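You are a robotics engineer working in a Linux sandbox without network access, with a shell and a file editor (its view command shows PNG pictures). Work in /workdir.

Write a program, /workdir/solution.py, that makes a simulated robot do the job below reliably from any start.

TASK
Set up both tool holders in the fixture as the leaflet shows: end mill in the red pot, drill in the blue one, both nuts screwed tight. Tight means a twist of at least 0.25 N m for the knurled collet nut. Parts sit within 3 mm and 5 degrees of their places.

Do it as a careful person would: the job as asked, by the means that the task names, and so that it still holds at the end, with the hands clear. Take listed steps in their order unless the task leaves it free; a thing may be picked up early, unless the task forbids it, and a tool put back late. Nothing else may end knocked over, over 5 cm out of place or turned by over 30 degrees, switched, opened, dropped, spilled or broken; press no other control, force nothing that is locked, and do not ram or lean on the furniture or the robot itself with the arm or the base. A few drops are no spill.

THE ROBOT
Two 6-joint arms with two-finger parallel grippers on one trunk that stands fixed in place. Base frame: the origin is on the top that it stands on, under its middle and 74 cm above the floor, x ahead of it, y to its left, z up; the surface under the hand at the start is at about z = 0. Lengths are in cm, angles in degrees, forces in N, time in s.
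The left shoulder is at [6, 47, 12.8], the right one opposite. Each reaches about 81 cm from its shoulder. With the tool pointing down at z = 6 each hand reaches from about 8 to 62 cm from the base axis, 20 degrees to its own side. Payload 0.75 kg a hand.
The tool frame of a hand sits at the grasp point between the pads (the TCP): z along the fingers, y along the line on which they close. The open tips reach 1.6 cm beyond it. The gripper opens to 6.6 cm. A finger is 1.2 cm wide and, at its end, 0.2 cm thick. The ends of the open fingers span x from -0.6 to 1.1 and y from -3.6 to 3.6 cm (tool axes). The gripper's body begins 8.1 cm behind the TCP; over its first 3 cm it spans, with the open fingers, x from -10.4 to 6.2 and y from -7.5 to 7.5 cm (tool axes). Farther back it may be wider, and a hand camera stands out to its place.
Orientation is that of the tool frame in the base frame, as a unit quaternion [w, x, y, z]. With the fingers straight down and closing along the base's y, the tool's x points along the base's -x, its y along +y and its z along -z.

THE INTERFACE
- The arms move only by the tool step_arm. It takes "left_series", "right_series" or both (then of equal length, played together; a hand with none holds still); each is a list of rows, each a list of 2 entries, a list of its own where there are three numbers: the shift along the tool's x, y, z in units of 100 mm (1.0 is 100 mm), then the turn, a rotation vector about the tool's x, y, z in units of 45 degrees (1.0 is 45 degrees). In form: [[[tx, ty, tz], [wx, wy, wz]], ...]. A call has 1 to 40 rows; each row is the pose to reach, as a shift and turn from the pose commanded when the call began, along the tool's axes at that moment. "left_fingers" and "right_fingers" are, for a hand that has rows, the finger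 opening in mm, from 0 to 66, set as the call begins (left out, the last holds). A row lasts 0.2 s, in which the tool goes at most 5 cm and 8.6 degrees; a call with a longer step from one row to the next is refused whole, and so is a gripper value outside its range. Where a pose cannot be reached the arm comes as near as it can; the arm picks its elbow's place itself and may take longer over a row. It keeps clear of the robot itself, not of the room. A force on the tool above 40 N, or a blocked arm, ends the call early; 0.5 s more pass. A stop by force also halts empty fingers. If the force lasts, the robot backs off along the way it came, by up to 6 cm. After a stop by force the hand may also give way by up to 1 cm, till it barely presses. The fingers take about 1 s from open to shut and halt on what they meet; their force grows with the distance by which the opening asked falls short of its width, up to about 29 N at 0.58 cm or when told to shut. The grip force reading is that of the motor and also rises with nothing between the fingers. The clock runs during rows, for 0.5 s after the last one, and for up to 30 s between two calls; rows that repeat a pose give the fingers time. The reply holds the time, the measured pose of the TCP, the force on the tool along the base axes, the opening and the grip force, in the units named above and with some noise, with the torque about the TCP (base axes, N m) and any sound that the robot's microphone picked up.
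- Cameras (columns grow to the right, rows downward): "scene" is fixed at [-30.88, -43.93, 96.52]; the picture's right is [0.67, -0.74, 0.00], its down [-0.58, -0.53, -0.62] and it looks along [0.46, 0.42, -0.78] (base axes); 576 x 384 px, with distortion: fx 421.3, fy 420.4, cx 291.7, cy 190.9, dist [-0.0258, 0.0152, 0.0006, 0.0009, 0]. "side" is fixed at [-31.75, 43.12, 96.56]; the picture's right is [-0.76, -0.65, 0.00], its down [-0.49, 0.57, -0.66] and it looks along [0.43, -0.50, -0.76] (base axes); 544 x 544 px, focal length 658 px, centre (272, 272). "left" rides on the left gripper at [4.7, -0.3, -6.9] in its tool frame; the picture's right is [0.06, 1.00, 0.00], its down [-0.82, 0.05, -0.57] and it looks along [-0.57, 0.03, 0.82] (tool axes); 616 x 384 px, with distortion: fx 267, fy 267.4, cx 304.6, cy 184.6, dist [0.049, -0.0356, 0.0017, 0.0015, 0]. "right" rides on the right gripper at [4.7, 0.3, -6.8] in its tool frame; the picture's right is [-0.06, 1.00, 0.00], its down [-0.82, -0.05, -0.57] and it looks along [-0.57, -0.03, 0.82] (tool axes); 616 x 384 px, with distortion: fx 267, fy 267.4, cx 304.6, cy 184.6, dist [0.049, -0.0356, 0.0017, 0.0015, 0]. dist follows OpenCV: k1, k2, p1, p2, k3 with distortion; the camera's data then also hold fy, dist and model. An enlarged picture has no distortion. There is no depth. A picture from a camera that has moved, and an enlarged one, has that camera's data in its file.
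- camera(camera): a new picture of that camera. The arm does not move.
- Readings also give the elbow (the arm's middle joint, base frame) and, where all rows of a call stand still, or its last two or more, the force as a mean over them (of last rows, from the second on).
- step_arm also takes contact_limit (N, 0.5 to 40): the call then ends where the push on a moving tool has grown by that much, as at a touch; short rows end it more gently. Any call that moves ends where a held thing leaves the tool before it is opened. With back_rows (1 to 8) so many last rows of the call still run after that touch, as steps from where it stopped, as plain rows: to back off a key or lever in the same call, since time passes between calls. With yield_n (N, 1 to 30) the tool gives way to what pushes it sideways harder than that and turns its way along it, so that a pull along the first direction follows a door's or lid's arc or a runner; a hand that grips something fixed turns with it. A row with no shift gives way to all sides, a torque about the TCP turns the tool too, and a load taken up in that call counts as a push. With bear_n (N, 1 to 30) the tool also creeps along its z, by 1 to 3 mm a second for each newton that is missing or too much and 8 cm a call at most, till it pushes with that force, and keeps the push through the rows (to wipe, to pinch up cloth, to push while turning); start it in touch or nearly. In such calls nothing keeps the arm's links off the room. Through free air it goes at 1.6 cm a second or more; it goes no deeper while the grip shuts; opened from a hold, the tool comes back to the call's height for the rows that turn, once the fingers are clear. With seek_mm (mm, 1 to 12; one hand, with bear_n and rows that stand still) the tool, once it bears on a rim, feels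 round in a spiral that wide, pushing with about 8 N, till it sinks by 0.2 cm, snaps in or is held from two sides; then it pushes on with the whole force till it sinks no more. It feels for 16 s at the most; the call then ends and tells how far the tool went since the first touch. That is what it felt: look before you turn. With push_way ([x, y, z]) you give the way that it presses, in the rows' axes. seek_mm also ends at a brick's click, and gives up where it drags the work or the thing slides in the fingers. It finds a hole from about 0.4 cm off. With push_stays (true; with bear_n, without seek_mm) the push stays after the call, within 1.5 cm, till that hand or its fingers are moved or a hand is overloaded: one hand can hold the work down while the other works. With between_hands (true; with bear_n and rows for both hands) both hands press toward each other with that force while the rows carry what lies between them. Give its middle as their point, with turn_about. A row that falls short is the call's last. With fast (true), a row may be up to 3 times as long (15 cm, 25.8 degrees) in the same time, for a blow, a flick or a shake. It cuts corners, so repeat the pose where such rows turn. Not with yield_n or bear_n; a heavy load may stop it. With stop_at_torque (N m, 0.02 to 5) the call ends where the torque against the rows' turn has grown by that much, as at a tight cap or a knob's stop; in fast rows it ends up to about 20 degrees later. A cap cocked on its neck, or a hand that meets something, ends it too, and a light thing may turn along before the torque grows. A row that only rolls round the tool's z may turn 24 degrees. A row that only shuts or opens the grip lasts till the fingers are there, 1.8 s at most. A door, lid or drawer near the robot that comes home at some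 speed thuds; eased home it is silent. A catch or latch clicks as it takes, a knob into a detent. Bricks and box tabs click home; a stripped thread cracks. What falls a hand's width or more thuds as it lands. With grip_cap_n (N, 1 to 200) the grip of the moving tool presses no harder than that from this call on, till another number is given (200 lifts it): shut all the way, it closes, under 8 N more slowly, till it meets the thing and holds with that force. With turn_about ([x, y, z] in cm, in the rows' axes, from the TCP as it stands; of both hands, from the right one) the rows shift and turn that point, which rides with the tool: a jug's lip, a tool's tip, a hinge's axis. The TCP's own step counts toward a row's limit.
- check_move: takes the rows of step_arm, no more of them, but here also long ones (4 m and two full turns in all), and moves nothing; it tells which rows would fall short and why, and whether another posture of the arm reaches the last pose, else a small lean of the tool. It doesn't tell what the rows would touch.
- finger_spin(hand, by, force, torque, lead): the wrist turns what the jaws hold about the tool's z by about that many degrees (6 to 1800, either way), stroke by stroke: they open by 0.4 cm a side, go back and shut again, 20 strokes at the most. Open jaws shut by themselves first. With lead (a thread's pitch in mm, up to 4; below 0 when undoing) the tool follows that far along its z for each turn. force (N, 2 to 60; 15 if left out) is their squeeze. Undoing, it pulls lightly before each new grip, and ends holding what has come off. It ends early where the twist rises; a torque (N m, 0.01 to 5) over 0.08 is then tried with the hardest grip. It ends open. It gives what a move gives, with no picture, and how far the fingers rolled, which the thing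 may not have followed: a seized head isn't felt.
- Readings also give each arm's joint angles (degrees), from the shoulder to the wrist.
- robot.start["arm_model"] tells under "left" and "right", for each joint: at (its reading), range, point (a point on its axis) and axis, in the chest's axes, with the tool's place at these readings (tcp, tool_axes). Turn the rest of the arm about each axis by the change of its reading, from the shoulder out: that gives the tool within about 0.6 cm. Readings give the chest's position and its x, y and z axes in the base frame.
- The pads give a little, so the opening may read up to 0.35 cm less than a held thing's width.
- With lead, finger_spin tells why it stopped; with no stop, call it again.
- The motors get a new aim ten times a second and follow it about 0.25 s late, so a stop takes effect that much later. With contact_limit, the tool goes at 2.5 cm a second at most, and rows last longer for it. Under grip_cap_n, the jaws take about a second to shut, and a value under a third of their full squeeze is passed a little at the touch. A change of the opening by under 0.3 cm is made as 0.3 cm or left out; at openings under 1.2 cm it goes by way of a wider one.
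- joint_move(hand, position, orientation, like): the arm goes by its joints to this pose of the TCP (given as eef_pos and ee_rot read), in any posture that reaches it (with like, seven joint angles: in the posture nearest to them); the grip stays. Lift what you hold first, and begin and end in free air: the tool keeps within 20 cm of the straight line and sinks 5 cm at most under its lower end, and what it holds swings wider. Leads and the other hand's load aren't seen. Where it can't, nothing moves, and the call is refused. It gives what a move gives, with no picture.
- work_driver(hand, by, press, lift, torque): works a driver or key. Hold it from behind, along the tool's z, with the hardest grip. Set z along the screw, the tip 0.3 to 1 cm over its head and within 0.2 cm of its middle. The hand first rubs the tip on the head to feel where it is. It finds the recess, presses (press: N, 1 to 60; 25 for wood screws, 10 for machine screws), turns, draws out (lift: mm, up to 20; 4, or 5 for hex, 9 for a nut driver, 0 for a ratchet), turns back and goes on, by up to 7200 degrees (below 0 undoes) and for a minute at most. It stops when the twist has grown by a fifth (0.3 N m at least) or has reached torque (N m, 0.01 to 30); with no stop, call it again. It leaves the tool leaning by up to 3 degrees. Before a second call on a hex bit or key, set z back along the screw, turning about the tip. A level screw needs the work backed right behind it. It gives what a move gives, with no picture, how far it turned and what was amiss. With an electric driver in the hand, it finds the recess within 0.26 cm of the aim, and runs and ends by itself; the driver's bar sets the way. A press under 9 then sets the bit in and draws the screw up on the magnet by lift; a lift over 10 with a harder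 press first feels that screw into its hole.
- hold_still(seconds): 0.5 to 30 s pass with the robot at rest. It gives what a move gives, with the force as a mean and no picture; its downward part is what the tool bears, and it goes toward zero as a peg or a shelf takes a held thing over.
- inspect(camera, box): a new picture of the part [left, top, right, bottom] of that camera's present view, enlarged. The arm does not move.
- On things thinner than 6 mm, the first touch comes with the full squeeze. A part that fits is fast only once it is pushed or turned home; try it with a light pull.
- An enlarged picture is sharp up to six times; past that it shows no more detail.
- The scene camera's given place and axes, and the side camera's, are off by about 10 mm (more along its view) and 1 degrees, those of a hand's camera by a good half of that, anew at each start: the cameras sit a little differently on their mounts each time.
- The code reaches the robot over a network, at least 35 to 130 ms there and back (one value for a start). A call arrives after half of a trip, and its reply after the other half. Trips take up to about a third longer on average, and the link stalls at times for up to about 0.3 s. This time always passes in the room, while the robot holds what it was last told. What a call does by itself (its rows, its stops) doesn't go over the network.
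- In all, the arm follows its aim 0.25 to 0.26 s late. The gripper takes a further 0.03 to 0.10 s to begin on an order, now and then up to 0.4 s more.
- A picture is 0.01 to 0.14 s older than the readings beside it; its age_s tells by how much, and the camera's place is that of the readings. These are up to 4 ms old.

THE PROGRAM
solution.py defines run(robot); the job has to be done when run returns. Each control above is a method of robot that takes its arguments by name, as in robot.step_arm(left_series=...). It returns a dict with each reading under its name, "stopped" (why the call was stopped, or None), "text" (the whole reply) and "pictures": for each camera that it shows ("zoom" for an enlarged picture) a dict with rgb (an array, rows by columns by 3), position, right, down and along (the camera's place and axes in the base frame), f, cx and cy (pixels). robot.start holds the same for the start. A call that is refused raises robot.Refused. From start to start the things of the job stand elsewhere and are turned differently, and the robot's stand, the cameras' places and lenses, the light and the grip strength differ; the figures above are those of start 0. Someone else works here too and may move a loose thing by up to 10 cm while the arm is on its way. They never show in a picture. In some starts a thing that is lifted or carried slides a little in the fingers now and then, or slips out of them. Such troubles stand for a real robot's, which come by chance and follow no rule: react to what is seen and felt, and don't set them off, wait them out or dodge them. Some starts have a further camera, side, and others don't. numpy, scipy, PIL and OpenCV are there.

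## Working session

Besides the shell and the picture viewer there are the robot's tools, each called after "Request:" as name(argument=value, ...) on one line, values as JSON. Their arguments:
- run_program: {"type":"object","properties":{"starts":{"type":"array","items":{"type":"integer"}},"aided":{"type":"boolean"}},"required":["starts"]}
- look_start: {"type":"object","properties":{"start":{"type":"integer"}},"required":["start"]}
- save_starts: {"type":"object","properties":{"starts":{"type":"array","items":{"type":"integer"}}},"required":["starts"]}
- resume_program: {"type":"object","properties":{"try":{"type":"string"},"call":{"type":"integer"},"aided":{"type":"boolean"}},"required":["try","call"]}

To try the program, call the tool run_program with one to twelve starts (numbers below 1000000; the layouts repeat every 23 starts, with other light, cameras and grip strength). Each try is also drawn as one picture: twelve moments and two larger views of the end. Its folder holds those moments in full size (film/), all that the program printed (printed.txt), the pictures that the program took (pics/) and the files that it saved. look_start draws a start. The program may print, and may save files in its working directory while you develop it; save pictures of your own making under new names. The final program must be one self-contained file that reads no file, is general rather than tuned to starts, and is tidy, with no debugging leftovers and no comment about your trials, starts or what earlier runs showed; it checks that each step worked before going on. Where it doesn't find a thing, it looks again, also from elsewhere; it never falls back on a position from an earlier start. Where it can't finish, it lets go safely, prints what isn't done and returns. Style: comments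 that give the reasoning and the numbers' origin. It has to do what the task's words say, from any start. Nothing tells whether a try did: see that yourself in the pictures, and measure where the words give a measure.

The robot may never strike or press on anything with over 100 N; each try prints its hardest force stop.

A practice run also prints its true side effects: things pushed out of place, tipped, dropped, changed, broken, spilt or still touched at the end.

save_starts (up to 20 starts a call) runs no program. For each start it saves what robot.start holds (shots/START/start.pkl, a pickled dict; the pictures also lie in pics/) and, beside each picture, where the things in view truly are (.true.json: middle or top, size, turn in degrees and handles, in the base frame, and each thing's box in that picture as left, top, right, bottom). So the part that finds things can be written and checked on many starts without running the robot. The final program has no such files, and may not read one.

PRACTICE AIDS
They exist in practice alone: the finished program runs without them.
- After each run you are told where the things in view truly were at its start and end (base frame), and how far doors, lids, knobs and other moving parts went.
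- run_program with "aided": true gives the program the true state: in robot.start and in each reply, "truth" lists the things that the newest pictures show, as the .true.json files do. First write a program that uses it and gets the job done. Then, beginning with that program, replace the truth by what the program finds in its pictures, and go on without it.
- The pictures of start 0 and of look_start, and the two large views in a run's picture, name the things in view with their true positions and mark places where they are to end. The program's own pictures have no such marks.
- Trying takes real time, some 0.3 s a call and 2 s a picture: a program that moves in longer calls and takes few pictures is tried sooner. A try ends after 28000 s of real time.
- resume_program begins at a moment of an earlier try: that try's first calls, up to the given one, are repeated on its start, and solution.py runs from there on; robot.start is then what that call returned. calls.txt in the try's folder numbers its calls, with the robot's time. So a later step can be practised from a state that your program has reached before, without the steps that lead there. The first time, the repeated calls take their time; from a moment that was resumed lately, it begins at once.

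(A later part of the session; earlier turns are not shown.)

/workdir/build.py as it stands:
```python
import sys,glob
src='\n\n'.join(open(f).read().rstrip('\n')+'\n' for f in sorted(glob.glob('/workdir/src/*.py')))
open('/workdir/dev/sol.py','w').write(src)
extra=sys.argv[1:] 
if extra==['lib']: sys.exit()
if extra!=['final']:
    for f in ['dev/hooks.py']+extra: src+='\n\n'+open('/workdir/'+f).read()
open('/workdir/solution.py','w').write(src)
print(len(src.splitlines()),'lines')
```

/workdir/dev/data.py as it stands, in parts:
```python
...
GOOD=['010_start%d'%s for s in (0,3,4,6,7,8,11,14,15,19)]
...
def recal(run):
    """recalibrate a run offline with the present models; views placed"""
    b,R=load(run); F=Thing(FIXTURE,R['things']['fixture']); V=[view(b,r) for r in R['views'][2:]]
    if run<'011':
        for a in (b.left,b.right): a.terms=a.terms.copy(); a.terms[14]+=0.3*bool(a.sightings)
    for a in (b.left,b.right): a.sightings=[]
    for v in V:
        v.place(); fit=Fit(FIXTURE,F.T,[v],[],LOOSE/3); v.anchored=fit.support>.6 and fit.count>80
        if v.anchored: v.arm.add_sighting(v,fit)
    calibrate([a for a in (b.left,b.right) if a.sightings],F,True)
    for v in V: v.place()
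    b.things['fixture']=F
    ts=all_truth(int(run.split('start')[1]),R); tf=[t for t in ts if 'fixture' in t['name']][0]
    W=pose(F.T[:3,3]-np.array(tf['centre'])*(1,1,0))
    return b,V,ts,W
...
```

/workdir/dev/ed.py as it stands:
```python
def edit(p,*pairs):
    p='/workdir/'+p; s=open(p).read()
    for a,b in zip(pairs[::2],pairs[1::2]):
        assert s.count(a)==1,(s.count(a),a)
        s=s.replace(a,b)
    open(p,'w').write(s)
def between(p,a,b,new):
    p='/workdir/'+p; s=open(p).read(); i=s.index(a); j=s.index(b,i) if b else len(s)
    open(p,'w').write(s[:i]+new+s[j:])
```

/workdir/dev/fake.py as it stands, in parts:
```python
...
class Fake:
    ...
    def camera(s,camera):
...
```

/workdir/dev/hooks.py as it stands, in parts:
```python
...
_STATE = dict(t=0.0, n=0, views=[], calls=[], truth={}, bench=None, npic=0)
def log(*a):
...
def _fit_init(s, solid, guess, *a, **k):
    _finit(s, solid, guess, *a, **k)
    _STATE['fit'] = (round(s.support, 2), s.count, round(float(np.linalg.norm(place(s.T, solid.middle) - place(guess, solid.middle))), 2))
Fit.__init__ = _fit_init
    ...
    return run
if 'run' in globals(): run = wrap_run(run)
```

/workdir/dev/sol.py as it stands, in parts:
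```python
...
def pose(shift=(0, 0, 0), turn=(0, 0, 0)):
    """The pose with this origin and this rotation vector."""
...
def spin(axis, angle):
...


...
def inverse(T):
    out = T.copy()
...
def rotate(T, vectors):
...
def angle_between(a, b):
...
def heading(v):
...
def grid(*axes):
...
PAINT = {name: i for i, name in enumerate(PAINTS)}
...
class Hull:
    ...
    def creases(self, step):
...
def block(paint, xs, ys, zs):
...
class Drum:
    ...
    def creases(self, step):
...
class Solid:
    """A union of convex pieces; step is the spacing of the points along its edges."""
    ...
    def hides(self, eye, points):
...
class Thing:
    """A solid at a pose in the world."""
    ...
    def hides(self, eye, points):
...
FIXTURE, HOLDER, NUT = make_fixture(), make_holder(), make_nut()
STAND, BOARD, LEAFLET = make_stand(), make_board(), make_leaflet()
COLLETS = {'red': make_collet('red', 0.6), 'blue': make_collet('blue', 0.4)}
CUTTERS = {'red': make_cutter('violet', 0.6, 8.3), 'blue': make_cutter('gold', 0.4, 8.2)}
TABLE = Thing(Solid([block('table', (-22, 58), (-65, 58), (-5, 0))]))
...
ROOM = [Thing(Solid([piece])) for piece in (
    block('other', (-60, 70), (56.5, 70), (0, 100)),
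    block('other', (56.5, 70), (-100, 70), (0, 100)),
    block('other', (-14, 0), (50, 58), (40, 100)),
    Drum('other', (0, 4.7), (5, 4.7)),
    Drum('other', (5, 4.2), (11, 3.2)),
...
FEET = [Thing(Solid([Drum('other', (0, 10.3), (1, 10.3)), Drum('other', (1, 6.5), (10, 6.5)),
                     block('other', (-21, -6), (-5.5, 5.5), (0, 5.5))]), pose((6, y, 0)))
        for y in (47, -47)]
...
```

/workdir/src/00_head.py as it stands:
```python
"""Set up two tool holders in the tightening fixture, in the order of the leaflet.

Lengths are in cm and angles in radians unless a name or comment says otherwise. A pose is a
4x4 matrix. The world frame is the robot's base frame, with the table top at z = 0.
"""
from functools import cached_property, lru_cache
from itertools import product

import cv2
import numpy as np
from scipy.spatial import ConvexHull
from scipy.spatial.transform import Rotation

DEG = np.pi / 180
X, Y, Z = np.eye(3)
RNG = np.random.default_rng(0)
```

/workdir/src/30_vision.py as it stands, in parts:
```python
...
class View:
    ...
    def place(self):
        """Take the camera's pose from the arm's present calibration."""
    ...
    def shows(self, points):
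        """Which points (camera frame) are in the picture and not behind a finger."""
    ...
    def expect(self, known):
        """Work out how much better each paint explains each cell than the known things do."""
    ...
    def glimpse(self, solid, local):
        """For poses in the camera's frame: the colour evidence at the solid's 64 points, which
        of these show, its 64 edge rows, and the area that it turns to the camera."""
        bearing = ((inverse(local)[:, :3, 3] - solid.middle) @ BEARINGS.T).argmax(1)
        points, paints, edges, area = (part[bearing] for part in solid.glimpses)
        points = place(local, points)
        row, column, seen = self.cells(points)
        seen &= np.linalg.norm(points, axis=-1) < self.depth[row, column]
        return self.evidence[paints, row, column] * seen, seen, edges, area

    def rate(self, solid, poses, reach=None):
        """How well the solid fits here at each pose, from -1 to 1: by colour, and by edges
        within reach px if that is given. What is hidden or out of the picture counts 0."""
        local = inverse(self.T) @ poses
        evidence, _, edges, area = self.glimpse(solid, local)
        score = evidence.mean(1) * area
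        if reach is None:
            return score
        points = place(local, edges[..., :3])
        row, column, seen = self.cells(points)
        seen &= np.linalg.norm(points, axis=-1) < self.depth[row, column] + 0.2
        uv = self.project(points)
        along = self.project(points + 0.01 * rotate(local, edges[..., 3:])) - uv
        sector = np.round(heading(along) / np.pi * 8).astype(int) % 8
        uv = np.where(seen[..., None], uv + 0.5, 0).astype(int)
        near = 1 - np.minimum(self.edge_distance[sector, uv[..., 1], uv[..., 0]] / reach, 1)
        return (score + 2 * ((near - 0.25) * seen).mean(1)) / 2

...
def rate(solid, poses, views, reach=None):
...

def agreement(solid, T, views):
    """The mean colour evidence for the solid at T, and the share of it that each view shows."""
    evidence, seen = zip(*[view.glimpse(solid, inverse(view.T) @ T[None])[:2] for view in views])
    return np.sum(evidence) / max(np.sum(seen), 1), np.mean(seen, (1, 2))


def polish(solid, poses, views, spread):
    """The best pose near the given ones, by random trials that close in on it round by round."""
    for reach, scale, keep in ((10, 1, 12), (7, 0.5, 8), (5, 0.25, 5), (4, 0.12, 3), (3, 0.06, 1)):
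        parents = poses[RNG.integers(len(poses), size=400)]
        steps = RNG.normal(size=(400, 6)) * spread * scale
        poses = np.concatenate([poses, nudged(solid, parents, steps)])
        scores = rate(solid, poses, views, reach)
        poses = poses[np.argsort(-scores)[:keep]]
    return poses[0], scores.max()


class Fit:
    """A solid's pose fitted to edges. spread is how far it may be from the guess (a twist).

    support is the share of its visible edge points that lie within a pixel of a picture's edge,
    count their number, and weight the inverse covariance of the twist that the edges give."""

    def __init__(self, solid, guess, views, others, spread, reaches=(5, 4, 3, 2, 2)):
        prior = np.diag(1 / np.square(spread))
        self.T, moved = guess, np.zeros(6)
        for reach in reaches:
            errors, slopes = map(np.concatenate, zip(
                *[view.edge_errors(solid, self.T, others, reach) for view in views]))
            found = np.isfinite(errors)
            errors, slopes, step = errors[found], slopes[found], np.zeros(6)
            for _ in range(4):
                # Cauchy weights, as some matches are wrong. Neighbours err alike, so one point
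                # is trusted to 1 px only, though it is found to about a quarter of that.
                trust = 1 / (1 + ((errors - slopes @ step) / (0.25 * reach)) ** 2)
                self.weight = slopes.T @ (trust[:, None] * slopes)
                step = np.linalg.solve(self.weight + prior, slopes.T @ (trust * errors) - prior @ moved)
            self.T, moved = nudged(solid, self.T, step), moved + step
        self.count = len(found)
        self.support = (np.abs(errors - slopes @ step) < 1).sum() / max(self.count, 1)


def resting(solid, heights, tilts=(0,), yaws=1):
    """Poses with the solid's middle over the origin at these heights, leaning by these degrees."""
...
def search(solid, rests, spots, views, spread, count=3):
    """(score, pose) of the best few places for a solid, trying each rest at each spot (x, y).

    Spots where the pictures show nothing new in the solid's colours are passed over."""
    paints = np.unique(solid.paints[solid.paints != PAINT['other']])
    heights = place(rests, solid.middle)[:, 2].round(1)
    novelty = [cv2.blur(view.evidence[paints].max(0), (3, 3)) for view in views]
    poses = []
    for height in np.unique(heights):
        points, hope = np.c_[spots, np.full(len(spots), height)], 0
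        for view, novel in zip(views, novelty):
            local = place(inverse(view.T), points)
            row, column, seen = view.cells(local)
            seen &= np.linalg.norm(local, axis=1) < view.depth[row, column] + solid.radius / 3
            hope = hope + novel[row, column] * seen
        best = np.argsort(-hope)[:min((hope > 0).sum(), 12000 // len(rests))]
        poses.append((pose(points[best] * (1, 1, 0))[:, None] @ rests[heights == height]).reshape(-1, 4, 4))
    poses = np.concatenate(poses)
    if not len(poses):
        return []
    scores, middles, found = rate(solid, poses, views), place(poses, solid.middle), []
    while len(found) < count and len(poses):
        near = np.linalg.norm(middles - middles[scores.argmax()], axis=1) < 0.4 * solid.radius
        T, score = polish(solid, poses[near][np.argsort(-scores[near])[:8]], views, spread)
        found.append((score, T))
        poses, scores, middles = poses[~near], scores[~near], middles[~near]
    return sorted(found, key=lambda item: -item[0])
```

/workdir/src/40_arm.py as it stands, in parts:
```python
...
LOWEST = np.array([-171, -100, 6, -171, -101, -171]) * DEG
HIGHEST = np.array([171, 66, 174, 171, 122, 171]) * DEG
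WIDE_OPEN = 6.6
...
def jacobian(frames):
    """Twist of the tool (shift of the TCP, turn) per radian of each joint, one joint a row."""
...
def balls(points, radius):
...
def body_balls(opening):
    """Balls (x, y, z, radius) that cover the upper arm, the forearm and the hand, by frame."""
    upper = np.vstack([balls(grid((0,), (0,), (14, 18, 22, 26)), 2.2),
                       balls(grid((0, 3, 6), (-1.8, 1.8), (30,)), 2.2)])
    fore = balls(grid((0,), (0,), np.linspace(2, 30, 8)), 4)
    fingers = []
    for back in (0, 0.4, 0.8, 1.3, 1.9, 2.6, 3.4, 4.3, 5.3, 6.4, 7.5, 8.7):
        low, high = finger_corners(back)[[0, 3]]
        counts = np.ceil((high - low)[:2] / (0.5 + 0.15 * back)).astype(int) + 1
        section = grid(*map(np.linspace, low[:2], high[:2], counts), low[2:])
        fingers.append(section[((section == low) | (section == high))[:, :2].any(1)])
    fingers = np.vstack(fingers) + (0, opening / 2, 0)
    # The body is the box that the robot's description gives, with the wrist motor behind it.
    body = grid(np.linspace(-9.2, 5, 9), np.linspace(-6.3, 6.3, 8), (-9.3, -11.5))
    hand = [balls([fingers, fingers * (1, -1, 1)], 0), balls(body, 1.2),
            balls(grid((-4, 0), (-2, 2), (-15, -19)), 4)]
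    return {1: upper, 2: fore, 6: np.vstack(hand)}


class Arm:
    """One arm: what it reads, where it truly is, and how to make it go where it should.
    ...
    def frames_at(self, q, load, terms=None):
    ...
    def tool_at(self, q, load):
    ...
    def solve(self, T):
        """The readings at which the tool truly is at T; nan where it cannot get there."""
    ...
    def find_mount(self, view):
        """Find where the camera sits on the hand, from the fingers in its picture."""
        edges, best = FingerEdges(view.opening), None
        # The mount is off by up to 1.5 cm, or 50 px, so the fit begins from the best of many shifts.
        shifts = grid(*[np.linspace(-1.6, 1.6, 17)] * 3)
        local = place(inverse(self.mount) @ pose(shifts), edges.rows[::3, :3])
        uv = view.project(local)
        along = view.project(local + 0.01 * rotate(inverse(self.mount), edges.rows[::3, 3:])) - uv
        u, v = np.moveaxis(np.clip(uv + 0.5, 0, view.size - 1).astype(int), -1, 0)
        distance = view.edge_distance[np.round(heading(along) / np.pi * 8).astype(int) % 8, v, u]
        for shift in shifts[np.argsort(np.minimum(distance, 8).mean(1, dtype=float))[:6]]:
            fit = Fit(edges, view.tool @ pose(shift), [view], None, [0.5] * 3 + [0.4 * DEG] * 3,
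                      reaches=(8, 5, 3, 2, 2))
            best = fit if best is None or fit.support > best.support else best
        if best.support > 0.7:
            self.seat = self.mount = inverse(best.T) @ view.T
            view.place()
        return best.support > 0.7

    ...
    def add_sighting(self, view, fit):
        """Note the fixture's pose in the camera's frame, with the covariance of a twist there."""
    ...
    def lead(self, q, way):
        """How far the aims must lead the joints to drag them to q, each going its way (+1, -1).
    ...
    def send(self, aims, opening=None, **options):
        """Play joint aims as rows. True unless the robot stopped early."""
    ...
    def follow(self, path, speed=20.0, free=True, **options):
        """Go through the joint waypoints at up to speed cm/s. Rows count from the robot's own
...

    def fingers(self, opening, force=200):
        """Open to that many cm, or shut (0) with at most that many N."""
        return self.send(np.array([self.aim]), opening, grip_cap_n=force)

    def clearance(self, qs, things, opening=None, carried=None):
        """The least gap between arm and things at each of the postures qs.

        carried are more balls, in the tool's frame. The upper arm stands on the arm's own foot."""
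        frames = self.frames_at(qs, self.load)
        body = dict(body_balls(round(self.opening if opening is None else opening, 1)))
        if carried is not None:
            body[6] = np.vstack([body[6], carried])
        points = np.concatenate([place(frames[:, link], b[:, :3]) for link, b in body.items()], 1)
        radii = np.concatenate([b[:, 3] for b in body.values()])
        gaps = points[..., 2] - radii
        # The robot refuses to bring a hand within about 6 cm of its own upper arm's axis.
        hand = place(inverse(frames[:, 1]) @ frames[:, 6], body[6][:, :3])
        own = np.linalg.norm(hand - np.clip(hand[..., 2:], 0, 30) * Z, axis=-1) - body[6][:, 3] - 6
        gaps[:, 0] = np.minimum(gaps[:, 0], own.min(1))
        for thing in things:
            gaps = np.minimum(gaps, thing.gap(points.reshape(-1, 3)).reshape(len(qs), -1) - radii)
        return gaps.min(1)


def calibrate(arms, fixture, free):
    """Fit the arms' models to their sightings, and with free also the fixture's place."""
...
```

```bash
cd /workdir; python3 - <<'E'
import sys; sys.path.insert(0,'dev'); from ed import *
# --- vision
edit('src/30_vision.py',
"""        \"\"\"For poses in the camera's frame: the colour evidence at the solid's 64 points, which
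        of these show, its 64 edge rows, and the area that it turns to the camera.\"\"\"""",
"""        \"\"\"For poses in the camera's frame: the colour evidence at the solid's 64 points, which
        of these show, their paints, its 64 edge rows, and the area that it turns to the camera.\"\"\"""",
"* seen, seen, edges, area","* seen, seen, paints, edges, area",
"evidence, _, edges, area = self.glimpse","evidence, _, _, edges, area = self.glimpse")
between('src/30_vision.py',"def agreement(","def polish(",'''def agreement(solid, T, views, mark):
    """The mean evidence for the paint mark where the solid at T would show it; 0 if nowhere."""
    evidence, seen, paints = np.array(
        [view.glimpse(solid, inverse(view.T) @ T[None])[:3] for view in views]).swapaxes(0, 1)
    marked = seen * (paints == PAINT[mark])
    return (evidence * marked).sum() / (marked.sum() + 2)


def freedom(solid, T, frame, sizes):
    """A spread for the solid at T, from the sizes of its twists about another frame's axes."""
    axes = frame[:3, :3]
    lever = place(T, solid.middle) - frame[:3, 3]
    return np.block([[axes, np.cross(axes.T, lever).T], [np.zeros((3, 3)), axes]]) * sizes


''')
edit('src/30_vision.py',"RNG.normal(size=(400, 6)) * spread * scale","RNG.normal(size=(400, 6)) @ spread.T * scale",
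"prior = np.diag(1 / np.square(spread))","prior = np.linalg.inv(spread @ spread.T)",
"""spread is how far it may be from the guess (a twist).

    support""","""The columns of spread are twists that it may be off by.

    support""",
"12000 // len(rests))]","4000 // (heights == height).sum())]")
edit('src/40_arm.py',"[view], None, [0.5] * 3 + [0.4 * DEG] * 3,\n                      reaches=(8, 5, 3, 2, 2))","[view], None,\n                      np.diag([0.5] * 3 + [0.4 * DEG] * 3), reaches=(8, 5, 3, 2, 2))",
"            balls(grid((-4, 0), (-2, 2), (-15, -19)), 4)]","            balls(grid((-4, 0), (-2, 2), (-15, -19)), 4), balls(grid((5.4,), (-1, 1), (-7.9,)), 2.3)]",
"# The body is the box that the robot's description gives, with the wrist motor behind it.","# The body is the box that the robot's description gives; then the wrist motor and the camera.")
between('src/40_arm.py',"    def fingers(self","    def clearance(",'''    def nudge(self, joints, by):
        """Move some joints a little from where they are, and leave the others' aims alone."""
        self.aim = self.aim.copy()
        self.aim[joints] = (self.q + self.lead(self.q, self.way))[joints]
        q = self.q.copy()
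        q[joints] += by
        return self.follow([q], speed=4, free=False)

    def settle(self, point, target, tolerance):
        """Bring a point that rides with the tool to the target. False if something holds it up.

        A joint that moves lands about 0.1 degrees off, so those with the shortest levers do the
        work: forearm roll and wrist pitch, and the shoulder only if the height is off."""
        for _ in range(8):
            frames = self.frames_at(self.q, self.load)
            miss = target - place(frames[6], point)
            if np.linalg.norm(miss) > 1.0:
                return False
            count = 3 if abs(miss[2]) > 0.15 else 2
            if count == 2 and np.linalg.norm(miss[:2]) < tolerance:
                break
            frames[6] = frames[6] @ pose(point)
            joints = [3, 4, 1][:count]
            J = jacobian(frames)[joints, :count]
            if not self.nudge(joints, np.linalg.solve(J @ J.T + 4 * np.eye(count), J @ miss[:count])):
                return False
        return np.linalg.norm(target - place(self.tool, point)) < 0.3

    def fingers(self, opening, force=200):
        """Open to that many cm, or shut (0) with at most that many N."""
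        return self.send(np.array([self.aim]), opening, grip_cap_n=force)

''')
edit('src/00_head.py',"from functools","from collections import namedtuple\nfrom functools")
E
cat > src/50_bench.py <<'E'
# ---------------------------------------------------------------------------------------------
# The bench: what is known of it, getting about over it, and finding things on it.
# ---------------------------------------------------------------------------------------------

class Stuck(Exception):
    """A step could not be done this time."""


def area(xs, ys, step):
    return grid(np.arange(*xs, step), np.arange(*ys, step))


# How far a guess may be off (shift, turn): for what stands flat, and for what may lean or lie.
FLAT = np.diag([1, 1, 0.02, 0.002, 0.002, 0.12])
LOOSE = np.diag([0.6, 0.6, 0.5, 0.15, 0.15, 0.15])
SMALL = np.diag([0.4, 0.4, 0.2, 0.05, 0.05, 0.15])

# To find a thing: its solid, its most telling paint, the ways it can rest (on the table, on the
# board, in the board's holes or in the stand), the spots to try, and how coarse these tries are.
Kind = namedtuple('Kind', 'solid mark rests spots spread')
LEFT_SIDE, RIGHT_SIDE = area((-12, 42), (-18, 46), 1.0), area((-6, 40), (-46, 12), 0.5)
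KINDS = {
    'leaflet': Kind(LEAFLET, 'paper', resting(LEAFLET, [13.3], yaws=36), area((32, 54), (-28, 16), 2), FLAT),
    'board': Kind(BOARD, 'cream', resting(BOARD, [1.18], yaws=24)[:12], area((0, 36), (-42, -8), 1.5), FLAT),
    'stand': Kind(STAND, 'cream', resting(STAND, [4.41], yaws=24)[:12], area((-4, 38), (0, 38), 1.5), FLAT),
}
for colour, coat in (('blue', 'gold'), ('red', 'violet')):
    collet, cutter = COLLETS[colour], CUTTERS[colour]
    KINDS[colour, 'holder'] = Kind(HOLDER, 'black', np.concatenate(
        [resting(HOLDER, [6.45, 8]), resting(HOLDER, [2.2], [78, 90], 24)]), LEFT_SIDE, LOOSE)
    KINDS[colour, 'collet'] = Kind(collet, colour, np.concatenate(
        [resting(collet, [1.7, 2.5, 3.8]), resting(collet, [1.15, 3.25], [83], 12)]), RIGHT_SIDE, SMALL)
    KINDS[colour, 'cutter'] = Kind(cutter, coat, np.concatenate(
        [resting(cutter, [4.9]), resting(cutter, [0.5, 2.6], [90], 24)]), RIGHT_SIDE, SMALL)
    KINDS[colour, 'nut'] = Kind(NUT, 'black', resting(NUT, [1.2, 3.3]), RIGHT_SIDE, SMALL)

# Until it is found, the leaflet may be anywhere at the back. Parts may be moved at any time, so
# the hands travel above a standing holder's height on the left and a cutter's on the right.
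UNSEEN_LEAFLET = Thing(Solid([block('other', (28, 58), (-42, 28), (0, 27.5))]))
LITTER = [Thing(Solid([block('other', (-14, 42), ys, (-20, top))]))
          for ys, top in (((-4, 44), 13.5), ((-44, 0), 9))]


def tool_attitude(arm, point, tilt=0.0, lean=0.0, roll=0.0):
    """The tool pointing down over a point, tilted outward, leant sideways and rolled."""
    bearing = heading(point - arm.shoulder[:3, 3])
    return spin(Z, bearing) @ spin(Y, np.pi - tilt) @ spin(X, lean) @ spin(Z, roll)


def effort(a, b):
    """Roughly the seconds that a move from the joints a to b takes."""
    return (np.abs(b - a) * (3.0, 3.0, 2.5, 1.6, 1.6, 1.6)).max(-1)


def some(points, count):
    return points[RNG.permutation(len(points))[:count]]


class Bench:
    """things are the places of all that is found, views the pictures that still hold good,
    and held is the name of what is in a hand, with its pose in the tool's frame."""

    def __init__(self, robot):
        self.left, self.right = Arm(robot, 'left'), Arm(robot, 'right')
        self.things, self.views, self.held = {}, [], {}

    def known(self, *but):
        return [thing for name, thing in self.things.items() if name not in but] + FEET + ROOM

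    def obstacles(self, *but):
        return self.known(*but, *self.held) + ([] if 'leaflet' in self.things else [UNSEEN_LEAFLET])

    def cargo(self):
        """Balls round what is held, in the tool's frame."""
        for name, grip in self.held.items():
            solid = KINDS[name].solid
            along = np.linspace(solid.low[2], solid.high[2], 7)
            return balls(place(grip, np.outer(along, Z)), solid.high[1])
        return None

    # -- getting about ------------------------------------------------------------------------

    def route(self, arm, goal, margin=2.0):
        """The quickest of many paths to the joints goal that keeps the margin, or None.

        The margin allows for the sag and lag of a moving arm. Over an end that is itself nearer
        to something, the path need only not come nearer still."""
        ends = np.array([arm.q, goal])
        tools = arm.tool_at(ends, arm.load)
        rules = [(things, cargo, slope, arm.clearance(ends, things, carried=cargo) - 0.3)
                 for things, cargo, slope in ((LITTER, None, 1.0), (self.obstacles(), self.cargo(), 0.15))]
        rises = np.array([0, 3, 6, 10, 15, 20])
        over = [arm.solve(pose(np.outer(rises, Z)) @ tool) for tool in tools]
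        detours = (ends[0] + RNG.uniform(0.1, 0.9, (120, 1)) * (goal - ends[0])
                   + RNG.normal((0, 0, -15, 0, 0, 0), (15, 12, 15, 10, 25, 20), (120, 6)) * DEG)
        paths = [np.array([ends[0], a, b, goal]) for a, b in product(*over)]
        paths += [np.array([ends[0], over[0][i], via, over[1][j], goal])
                  for via in np.clip(detours, LOWEST, HIGHEST) for i, j in RNG.integers(5, size=(3, 2))]
        paths = [path for path in paths if np.isfinite(path).all() and path[:, 4].min() > 10 * DEG]
        for path in sorted(paths, key=lambda path: effort(path[:-1], path[1:]).sum()):
            qs = np.vstack([np.linspace(a, b, 2 + int(effort(a, b) / 0.1))[1:]
                            for a, b in zip(path, path[1:])])
            away = np.linalg.norm(arm.tool_at(qs, arm.load)[:, None, :2, 3] - tools[:, :2, 3], axis=2)
            if all((arm.clearance(qs[k::3], things, carried=cargo)
                    >= np.minimum(margin, (gaps + slope * away[k::3]).min(1))).all()
                   for k in range(min(3, len(qs))) for things, cargo, slope, gaps in rules):
                return path[1:]
        return None

    def move(self, arm, path, speed, **options):
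        if path is None or not np.isfinite(path).all():
            raise Stuck(f'no clear way for the {arm.side} arm')
        if not arm.follow(path, speed, **options):
            raise Stuck(f'the {arm.side} arm was stopped ({arm.reply["stopped"] or "out of reach"})')

    def travel(self, arm, goal, speed=20.0):
        path = self.route(arm, goal)
        self.move(arm, self.route(arm, goal, margin=1.0) if path is None else path, speed)

    def park(self, arm):
        """High at the arm's own side, where it is in nobody's way."""
        goal = np.array([-5 * arm.sign, 0, 75, 0, 105, 0]) * DEG
        if effort(arm.q, goal) > 0.2:
            self.travel(arm, goal)

    def use(self, arm):
        """Only one arm is over the bench at a time."""
        self.park(self.left if arm is self.right else self.right)
        return arm

    # -- looking ------------------------------------------------------------------------------

    def sees(self, view, camera, points, but=()):
        """Which points a hand's camera at this pose would show, its fingers as in the view."""
        seen = view.shows(place(inverse(camera), points))
        for thing in self.known(*but):
            seen[seen] = ~thing.hides(camera[:3, 3], points[seen])
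        return seen

    def look_at(self, arm, points, distance, earlier=(), but=(), slant=0.0):
        """Take a picture from where most of the points show, and from another side than in the
        earlier views. slant is the least angle of the line of sight from the vertical."""
        need, before = np.ones(len(points)), []
        for view in earlier:
            rays = points - view.eye
            seen = self.sees(view, view.T, points, but) & (np.linalg.norm(rays, axis=1) < 1.6 * distance)
            need = need * np.where(seen, 0.45, 1)
            before.append((seen, rays))
        count = 800
        aims = points[RNG.choice(len(points), count, p=need / need.sum())]
        aims = (aims + np.average(points, 0, need)) / 2
        attitudes = RNG.uniform(-1, 1, (3, count)) * [[50], [35], [140]] * DEG
        cameras = tool_attitude(arm, aims, *attitudes) @ arm.mount
        # The upper middle of the picture, 15 degrees off the camera's axis, is clear of the fingers.
        sight = rotate(cameras, [(0, -0.26, 0.97)])[:, 0]
        cameras[:, :3, 3] = aims - sight * distance * RNG.uniform(0.9, 1.35, (count, 1))
        qs = arm.solve(cameras @ inverse(arm.mount))
        slants = angle_between(sight, -Z)
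        good = np.flatnonzero(np.isfinite(qs[:, 0]) & (slants >= slant) & (slants < 60 * DEG))
        if len(good):
            good = good[arm.clearance(qs[good], self.obstacles() + LITTER, WIDE_OPEN) > 2.0][:80]
        merit = np.zeros(len(good))
        for i, k in enumerate(good):
            rays = points - cameras[k, :3, 3]
            worth = need * self.sees(arm.first_view, cameras[k], points, but)
            worth *= np.minimum(1, 1.2 * distance / np.linalg.norm(rays, axis=1)) ** 2
            for seen, old in before:
                worth *= np.where(seen, np.minimum(1, 0.2 + angle_between(rays, old) / (35 * DEG)), 1)
            merit[i] = worth.sum() / (6 + effort(arm.q, qs[k]))
        for k in good[np.argsort(-merit)[:4]]:
            path = self.route(arm, qs[k])
            if path is not None:
                self.move(arm, path, 20, opening=WIDE_OPEN)
                return self.look(arm)
        raise Stuck(f'no place for the {arm.side} hand to look from')

    def look_over(self, arm, name, earlier=(), slant=0.0):
        """Take a close picture of a thing whose place is known."""
        thing = self.things[name]
        points = place(thing.T, some(thing.solid.creases[:, :3], 40))
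        return self.look_at(arm, points, 18 + thing.solid.radius, earlier, [name], slant)

    def look(self, arm):
        """Take a picture; where it shows the fixture, that sharpens the arm's calibration."""
        view = arm.look()
        for name, grip in self.held.items():
            self.things[name].T = view.tool @ grip
        fit = self.sight_fixture(view) if len(arm.sightings) < 3 else Fit(
            FIXTURE, self.things['fixture'].T, [view], self.known('fixture'), LOOSE / 3)
        view.anchored = fit is not None and fit.support > 0.62 and fit.count > 80
        if view.anchored:
            flat = pose(fit.T[:3, 3] * (1, 1, 0), heading(fit.T[:3, 0]) * Z)
            fixture = self.things.setdefault('fixture', Thing(FIXTURE, flat))
            arm.add_sighting(view, fit)
            # Once other things are placed by it, the fixture's place is no longer open to change.
            free = len(self.things) == 1
            arms = [one for one in (self.left, self.right) if one.sightings] if free else [arm]
            calibrate(arms, fixture, free)
            view.place()
        self.views.append(view)
        return view

    def sight_fixture(self, view):
        """Search a view for the fixture. An uncalibrated hand may point 10 degrees off, which is
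        7 cm sideways and 3 cm in height at the table."""
        view.expect([TABLE] + FEET + ROOM)
        rests = resting(FIXTURE, FIXTURE.middle[2] + np.array([-3, 0, 3]), yaws=20)
        if 'fixture' in self.things:
            rests = rests[angle_between(rests[:, :3, 0], self.things['fixture'].T[:3, 0]) < 30 * DEG]
        found = search(FIXTURE, rests, area((0, 34), (-26, 16), 1.5), [view], LOOSE * 1.5)
        fits = [Fit(FIXTURE, T, [view], ROOM, LOOSE * 2, (8, 6, 4, 3, 2, 2)) for T in found]
        # True fits score 1.3 to 1.8 in edges and colours together, chance fits under 1.1.
        scores = [(fit.support + view.rate(FIXTURE, fit.T[None])[0]) * (fit.count > 250) for fit in fits]
        return fits[np.argmax(scores)] if max(scores, default=0) > 1.25 else None

    def get_bearings(self, arm):
        """Find the camera's mount and the fixture, and calibrate the arm on four sightings."""
        mounted, views = arm.find_mount(arm.first_view), []
        for _ in range(10):
            if 'fixture' in self.things:
                points = place(self.things['fixture'].T, some(FIXTURE.creases[:, :3], 50))
            else:
                points = np.insert(area((6, 28), (-16, 6), 4), 2, 4, axis=1)
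            views.append(self.look_at(arm, points, 32, views, ['fixture'], 15 * DEG))
            if not mounted:
                arm.sightings.clear()
                mounted = arm.find_mount(views[-1])
            if len(arm.sightings) >= 4:
                return
        raise Stuck(f'the {arm.side} hand cannot make out its fingers and the fixture')

    # -- finding ------------------------------------------------------------------------------

    def spot(self, name):
        """Search the views for a thing. Its likeliest pose or None, and whether that is sure."""
        solid, mark, rests, spots, spread = KINDS[name]
        views, others = self.views[-14:], self.known(name)
        for view in views:
            view.place()
            view.expect([TABLE] + others)
        for T in search(solid, rests, spots, views, spread, 4) if views else ():
            if agreement(solid, T, views, mark) < 0.1:
                continue
            # From beyond 35 cm a small part is only a dozen pixels wide.
            middle = place(T, solid.middle)
            votes = [view for view in views if view.rate(solid, T[None], 3)[0] > 0.2
                     and np.linalg.norm(view.eye - middle) < 32 + 2 * solid.radius]
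            rays = np.array([view.eye - middle for view in votes])
            if len(votes) < 2 or angle_between(rays[:, None], rays).max() < 25 * DEG:
                return T, False
            fit = Fit(solid, T, votes, others, spread / 2)
            return fit.T, fit.support > 0.5
        return None, False

    def find(self, arm, name):
        """Look about till a thing is found: where it seems to be, round where it last was, and
        then all over its side of the bench."""
        kind, last = KINDS[name], self.things.pop(name, None)
        for attempt in range(14):
            T, sure = self.spot(name)
            if sure:
                self.things[name] = Thing(kind.solid, T)
                return
            points, distance = np.insert(kind.spots, 2, 2, axis=1), 32
            if T is not None and attempt % 3 < 2:
                points, distance = place(T, kind.solid.creases[:, :3]), 18 + kind.solid.radius
            elif last is not None and attempt < 4:
                points = points[np.argsort(np.linalg.norm(points - last.middle, axis=1))[:len(points) // 6]]
            self.look_at(self.use(arm), some(points, 120), distance, self.views)
        raise Stuck(f'the {describe(name)} is not to be seen')


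def describe(name):
    if isinstance(name, str):
        return name
    colour, part = name
    return {'red': 'end mill', 'blue': 'drill'}[colour] if part == 'cutter' else f'{part} for the {colour} pot'
E
python3 - <<'E'
import sys; sys.path.insert(0,'/workdir/dev'); from ed import *
edit('src/30_vision.py',"    return sorted(found, key=lambda item: -item[0])","    return [T for _, T in sorted(found, key=lambda item: -item[0])]",
'"""(score, pose) of the best few places for a solid,','"""The best few poses for a solid,')
edit('dev/hooks.py',"if 'run' in globals()","""_spot = Bench.spot
def _bench_spot(s, name):
    _STATE['fit'] = None; T, sure = _spot(s, name)
    log('spot', name, sure, None if T is None else (place(T, KINDS[name].solid.middle), round(angle_between(T[:3, 2], Z) / DEG)), _STATE.get('fit'))
    return T, sure
Bench.spot = _bench_spot
if 'run' in globals()""","round(s.support, 2)","round(float(s.support), 2)")
E
cat > dev/x_survey.py <<'E'
@wrap_run
def run(robot):
    b=Bench(robot)
    b.get_bearings(b.use(b.right)); b.get_bearings(b.use(b.left))
    for n in ('leaflet','stand',('red','holder'),('blue','holder')): b.find(b.left,n)
    for n in ('board',('red','nut'),('blue','nut'),('red','collet'),('blue','collet'),('blue','cutter'),('red','cutter')): b.find(b.right,n)
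    for a in (b.left,b.right): b.park(a)
E
python3 build.py dev/x_survey.py; cat > dev/t5.py <<'E'
from data import *
for run in GOOD[:]:
    b,V,ts,W=recal(run); out=[]; t0=time.time(); left=any(v.arm is b.left for v in V)
    for n in ('leaflet','stand',('red','holder'),('blue','holder'),'board',('red','nut'),('blue','nut'),('red','collet'),('blue','collet'),('blue','cutter'),('red','cutter')):
        w=describe(n).split()[0]; w={'collet':n[0]+' collet'}.get(w,w)
        if w in('stand','holder') and not left: continue
        b.views=V[4:] if w in('stand','holder') else V[:14]
        T,sure=b.spot(n)
        if T is None: out.append(w+' None'); continue
        S=KINDS[n].solid; m=place(inverse(W),place(T,S.middle)); err=min([np.linalg.norm(m-t['centre']) for t in ts if w in t['name']]+[99])
        out.append(f"{w[:6]} {'' if sure else '?'}{err:.1f} {agreement(S,T,b.views,KINDS[n].mark):.2f}")
        if sure: b.things[n]=Thing(S,T)
    print(run,round(time.time()-t0),' | '.join(out))
E
sed -i 's/^    b,R=load(run); F=/    b,R=load(run); F=/' dev/data.py; python3 dev/t5.py
```

```text
1409 lines
010_start0 12 leafle 0.9 0.53 | board 0.4 0.66 | nut 0.5 0.68 | nut 0.3 0.57 | red co 0.6 0.39 | blue collet None | drill 0.5 0.80 | end None
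010_start3 30 leafle 1.0 0.62 | stand 0.4 0.74 | holder 0.2 0.54 | holder 0.1 0.62 | board 0.3 0.67 | nut 0.3 0.55 | nut 0.4 0.52 | red co ?0.6 0.49 | blue c 0.4 0.10 | drill 0.4 0.81 | end None
010_start4 28 leafle 0.8 0.42 | stand 0.1 0.82 | holder 0.1 0.41 | holder 0.2 0.44 | board 0.1 0.59 | nut 0.2 0.60 | nut 0.2 0.53 | red co 0.1 0.69 | blue collet None | drill None | end None
010_start6 12 leafle 1.6 0.42 | board 0.2 0.69 | nut 0.2 0.67 | nut 0.4 0.69 | red co 0.2 0.74 | blue c 0.4 0.20 | drill 0.3 0.70 | end ?36.6 0.25
010_start7 26 leafle 0.8 0.44 | stand 0.2 0.90 | holder 0.3 0.60 | holder 0.2 0.41 | board 0.1 0.71 | nut 0.1 0.57 | nut 0.1 0.56 | red co 0.1 0.83 | blue c 0.3 0.64 | drill 0.1 0.80 | end ?17.4 0.43
010_start8 12 leafle 1.0 0.53 | board 0.3 0.68 | nut 0.2 0.53 | nut 0.3 0.54 | red co 0.2 0.75 | blue c ?0.3 0.73 | drill 0.2 0.51 | end 0.3 0.30
010_start11 27 leafle 2.1 0.52 | stand 0.2 0.89 | holder 0.0 0.62 | holder 0.4 0.15 | board 0.1 0.68 | nut 0.1 0.65 | nut 0.1 0.60 | red co 0.1 0.75 | blue c 0.1 0.91 | drill 0.1 0.87 | end None
010_start14 30 leafle 0.9 0.60 | stand 0.2 0.56 | holder ?0.1 0.42 | holder ?0.1 0.41 | board 0.0 0.65 | nut 0.1 0.54 | nut 0.1 0.55 | red co 0.2 0.77 | blue c 0.1 0.17 | drill 11.0 0.07 | end 33.7 0.29
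010_start15 14 leafle 1.1 0.53 | board 0.2 0.69 | nut 0.2 0.53 | nut 0.3 0.50 | red co 0.3 0.65 | blue collet None | drill 0.2 0.81 | end 0.4 0.47
010_start19 30 leafle 0.8 0.52 | stand 0.2 0.91 | holder 0.1 0.57 | holder 0.3 0.60 | board 0.0 0.64 | nut 0.1 0.64 | nut 0.0 0.62 | red co 0.0 0.77 | blue c 0.1 0.19 | drill 0.2 0.83 | end ?17.6 0.68
```

```bash
cd /workdir; ls; ls src dev runs; wc -l src/*.py
```

```text
build.py
dev
exp
mont.py
pics
runs
shots
solution.py
src
start0
v
dev:
data.py
ed.py
fake.py
hooks.py
shape.py
sol.py
t0.py
t1.py
t2.py
t3.py
t4.py
t5.py
util.py
x_survey.py
x_zoom.py

runs:
002_start0
003_start0
004_start2
005_start0
005_start2
005_start7
006_start17
007_start0
007_start7
008_start0
008_start11
008_start7
009_start0
009_start7
010_start0
010_start11
010_start14
010_start15
010_start16
010_start19
010_start2
010_start3
010_start4
010_start6
010_start7
010_start8
011_start11
011_start14
011_start3

src:
00_head.py
10_geom.py
20_solids.py
25_shapes.py
30_vision.py
40_arm.py
50_bench.py
   17 src/00_head.py
   70 src/10_geom.py
  221 src/20_solids.py
  118 src/25_shapes.py
  273 src/30_vision.py
  346 src/40_arm.py
  277 src/50_bench.py
 1322 total
```

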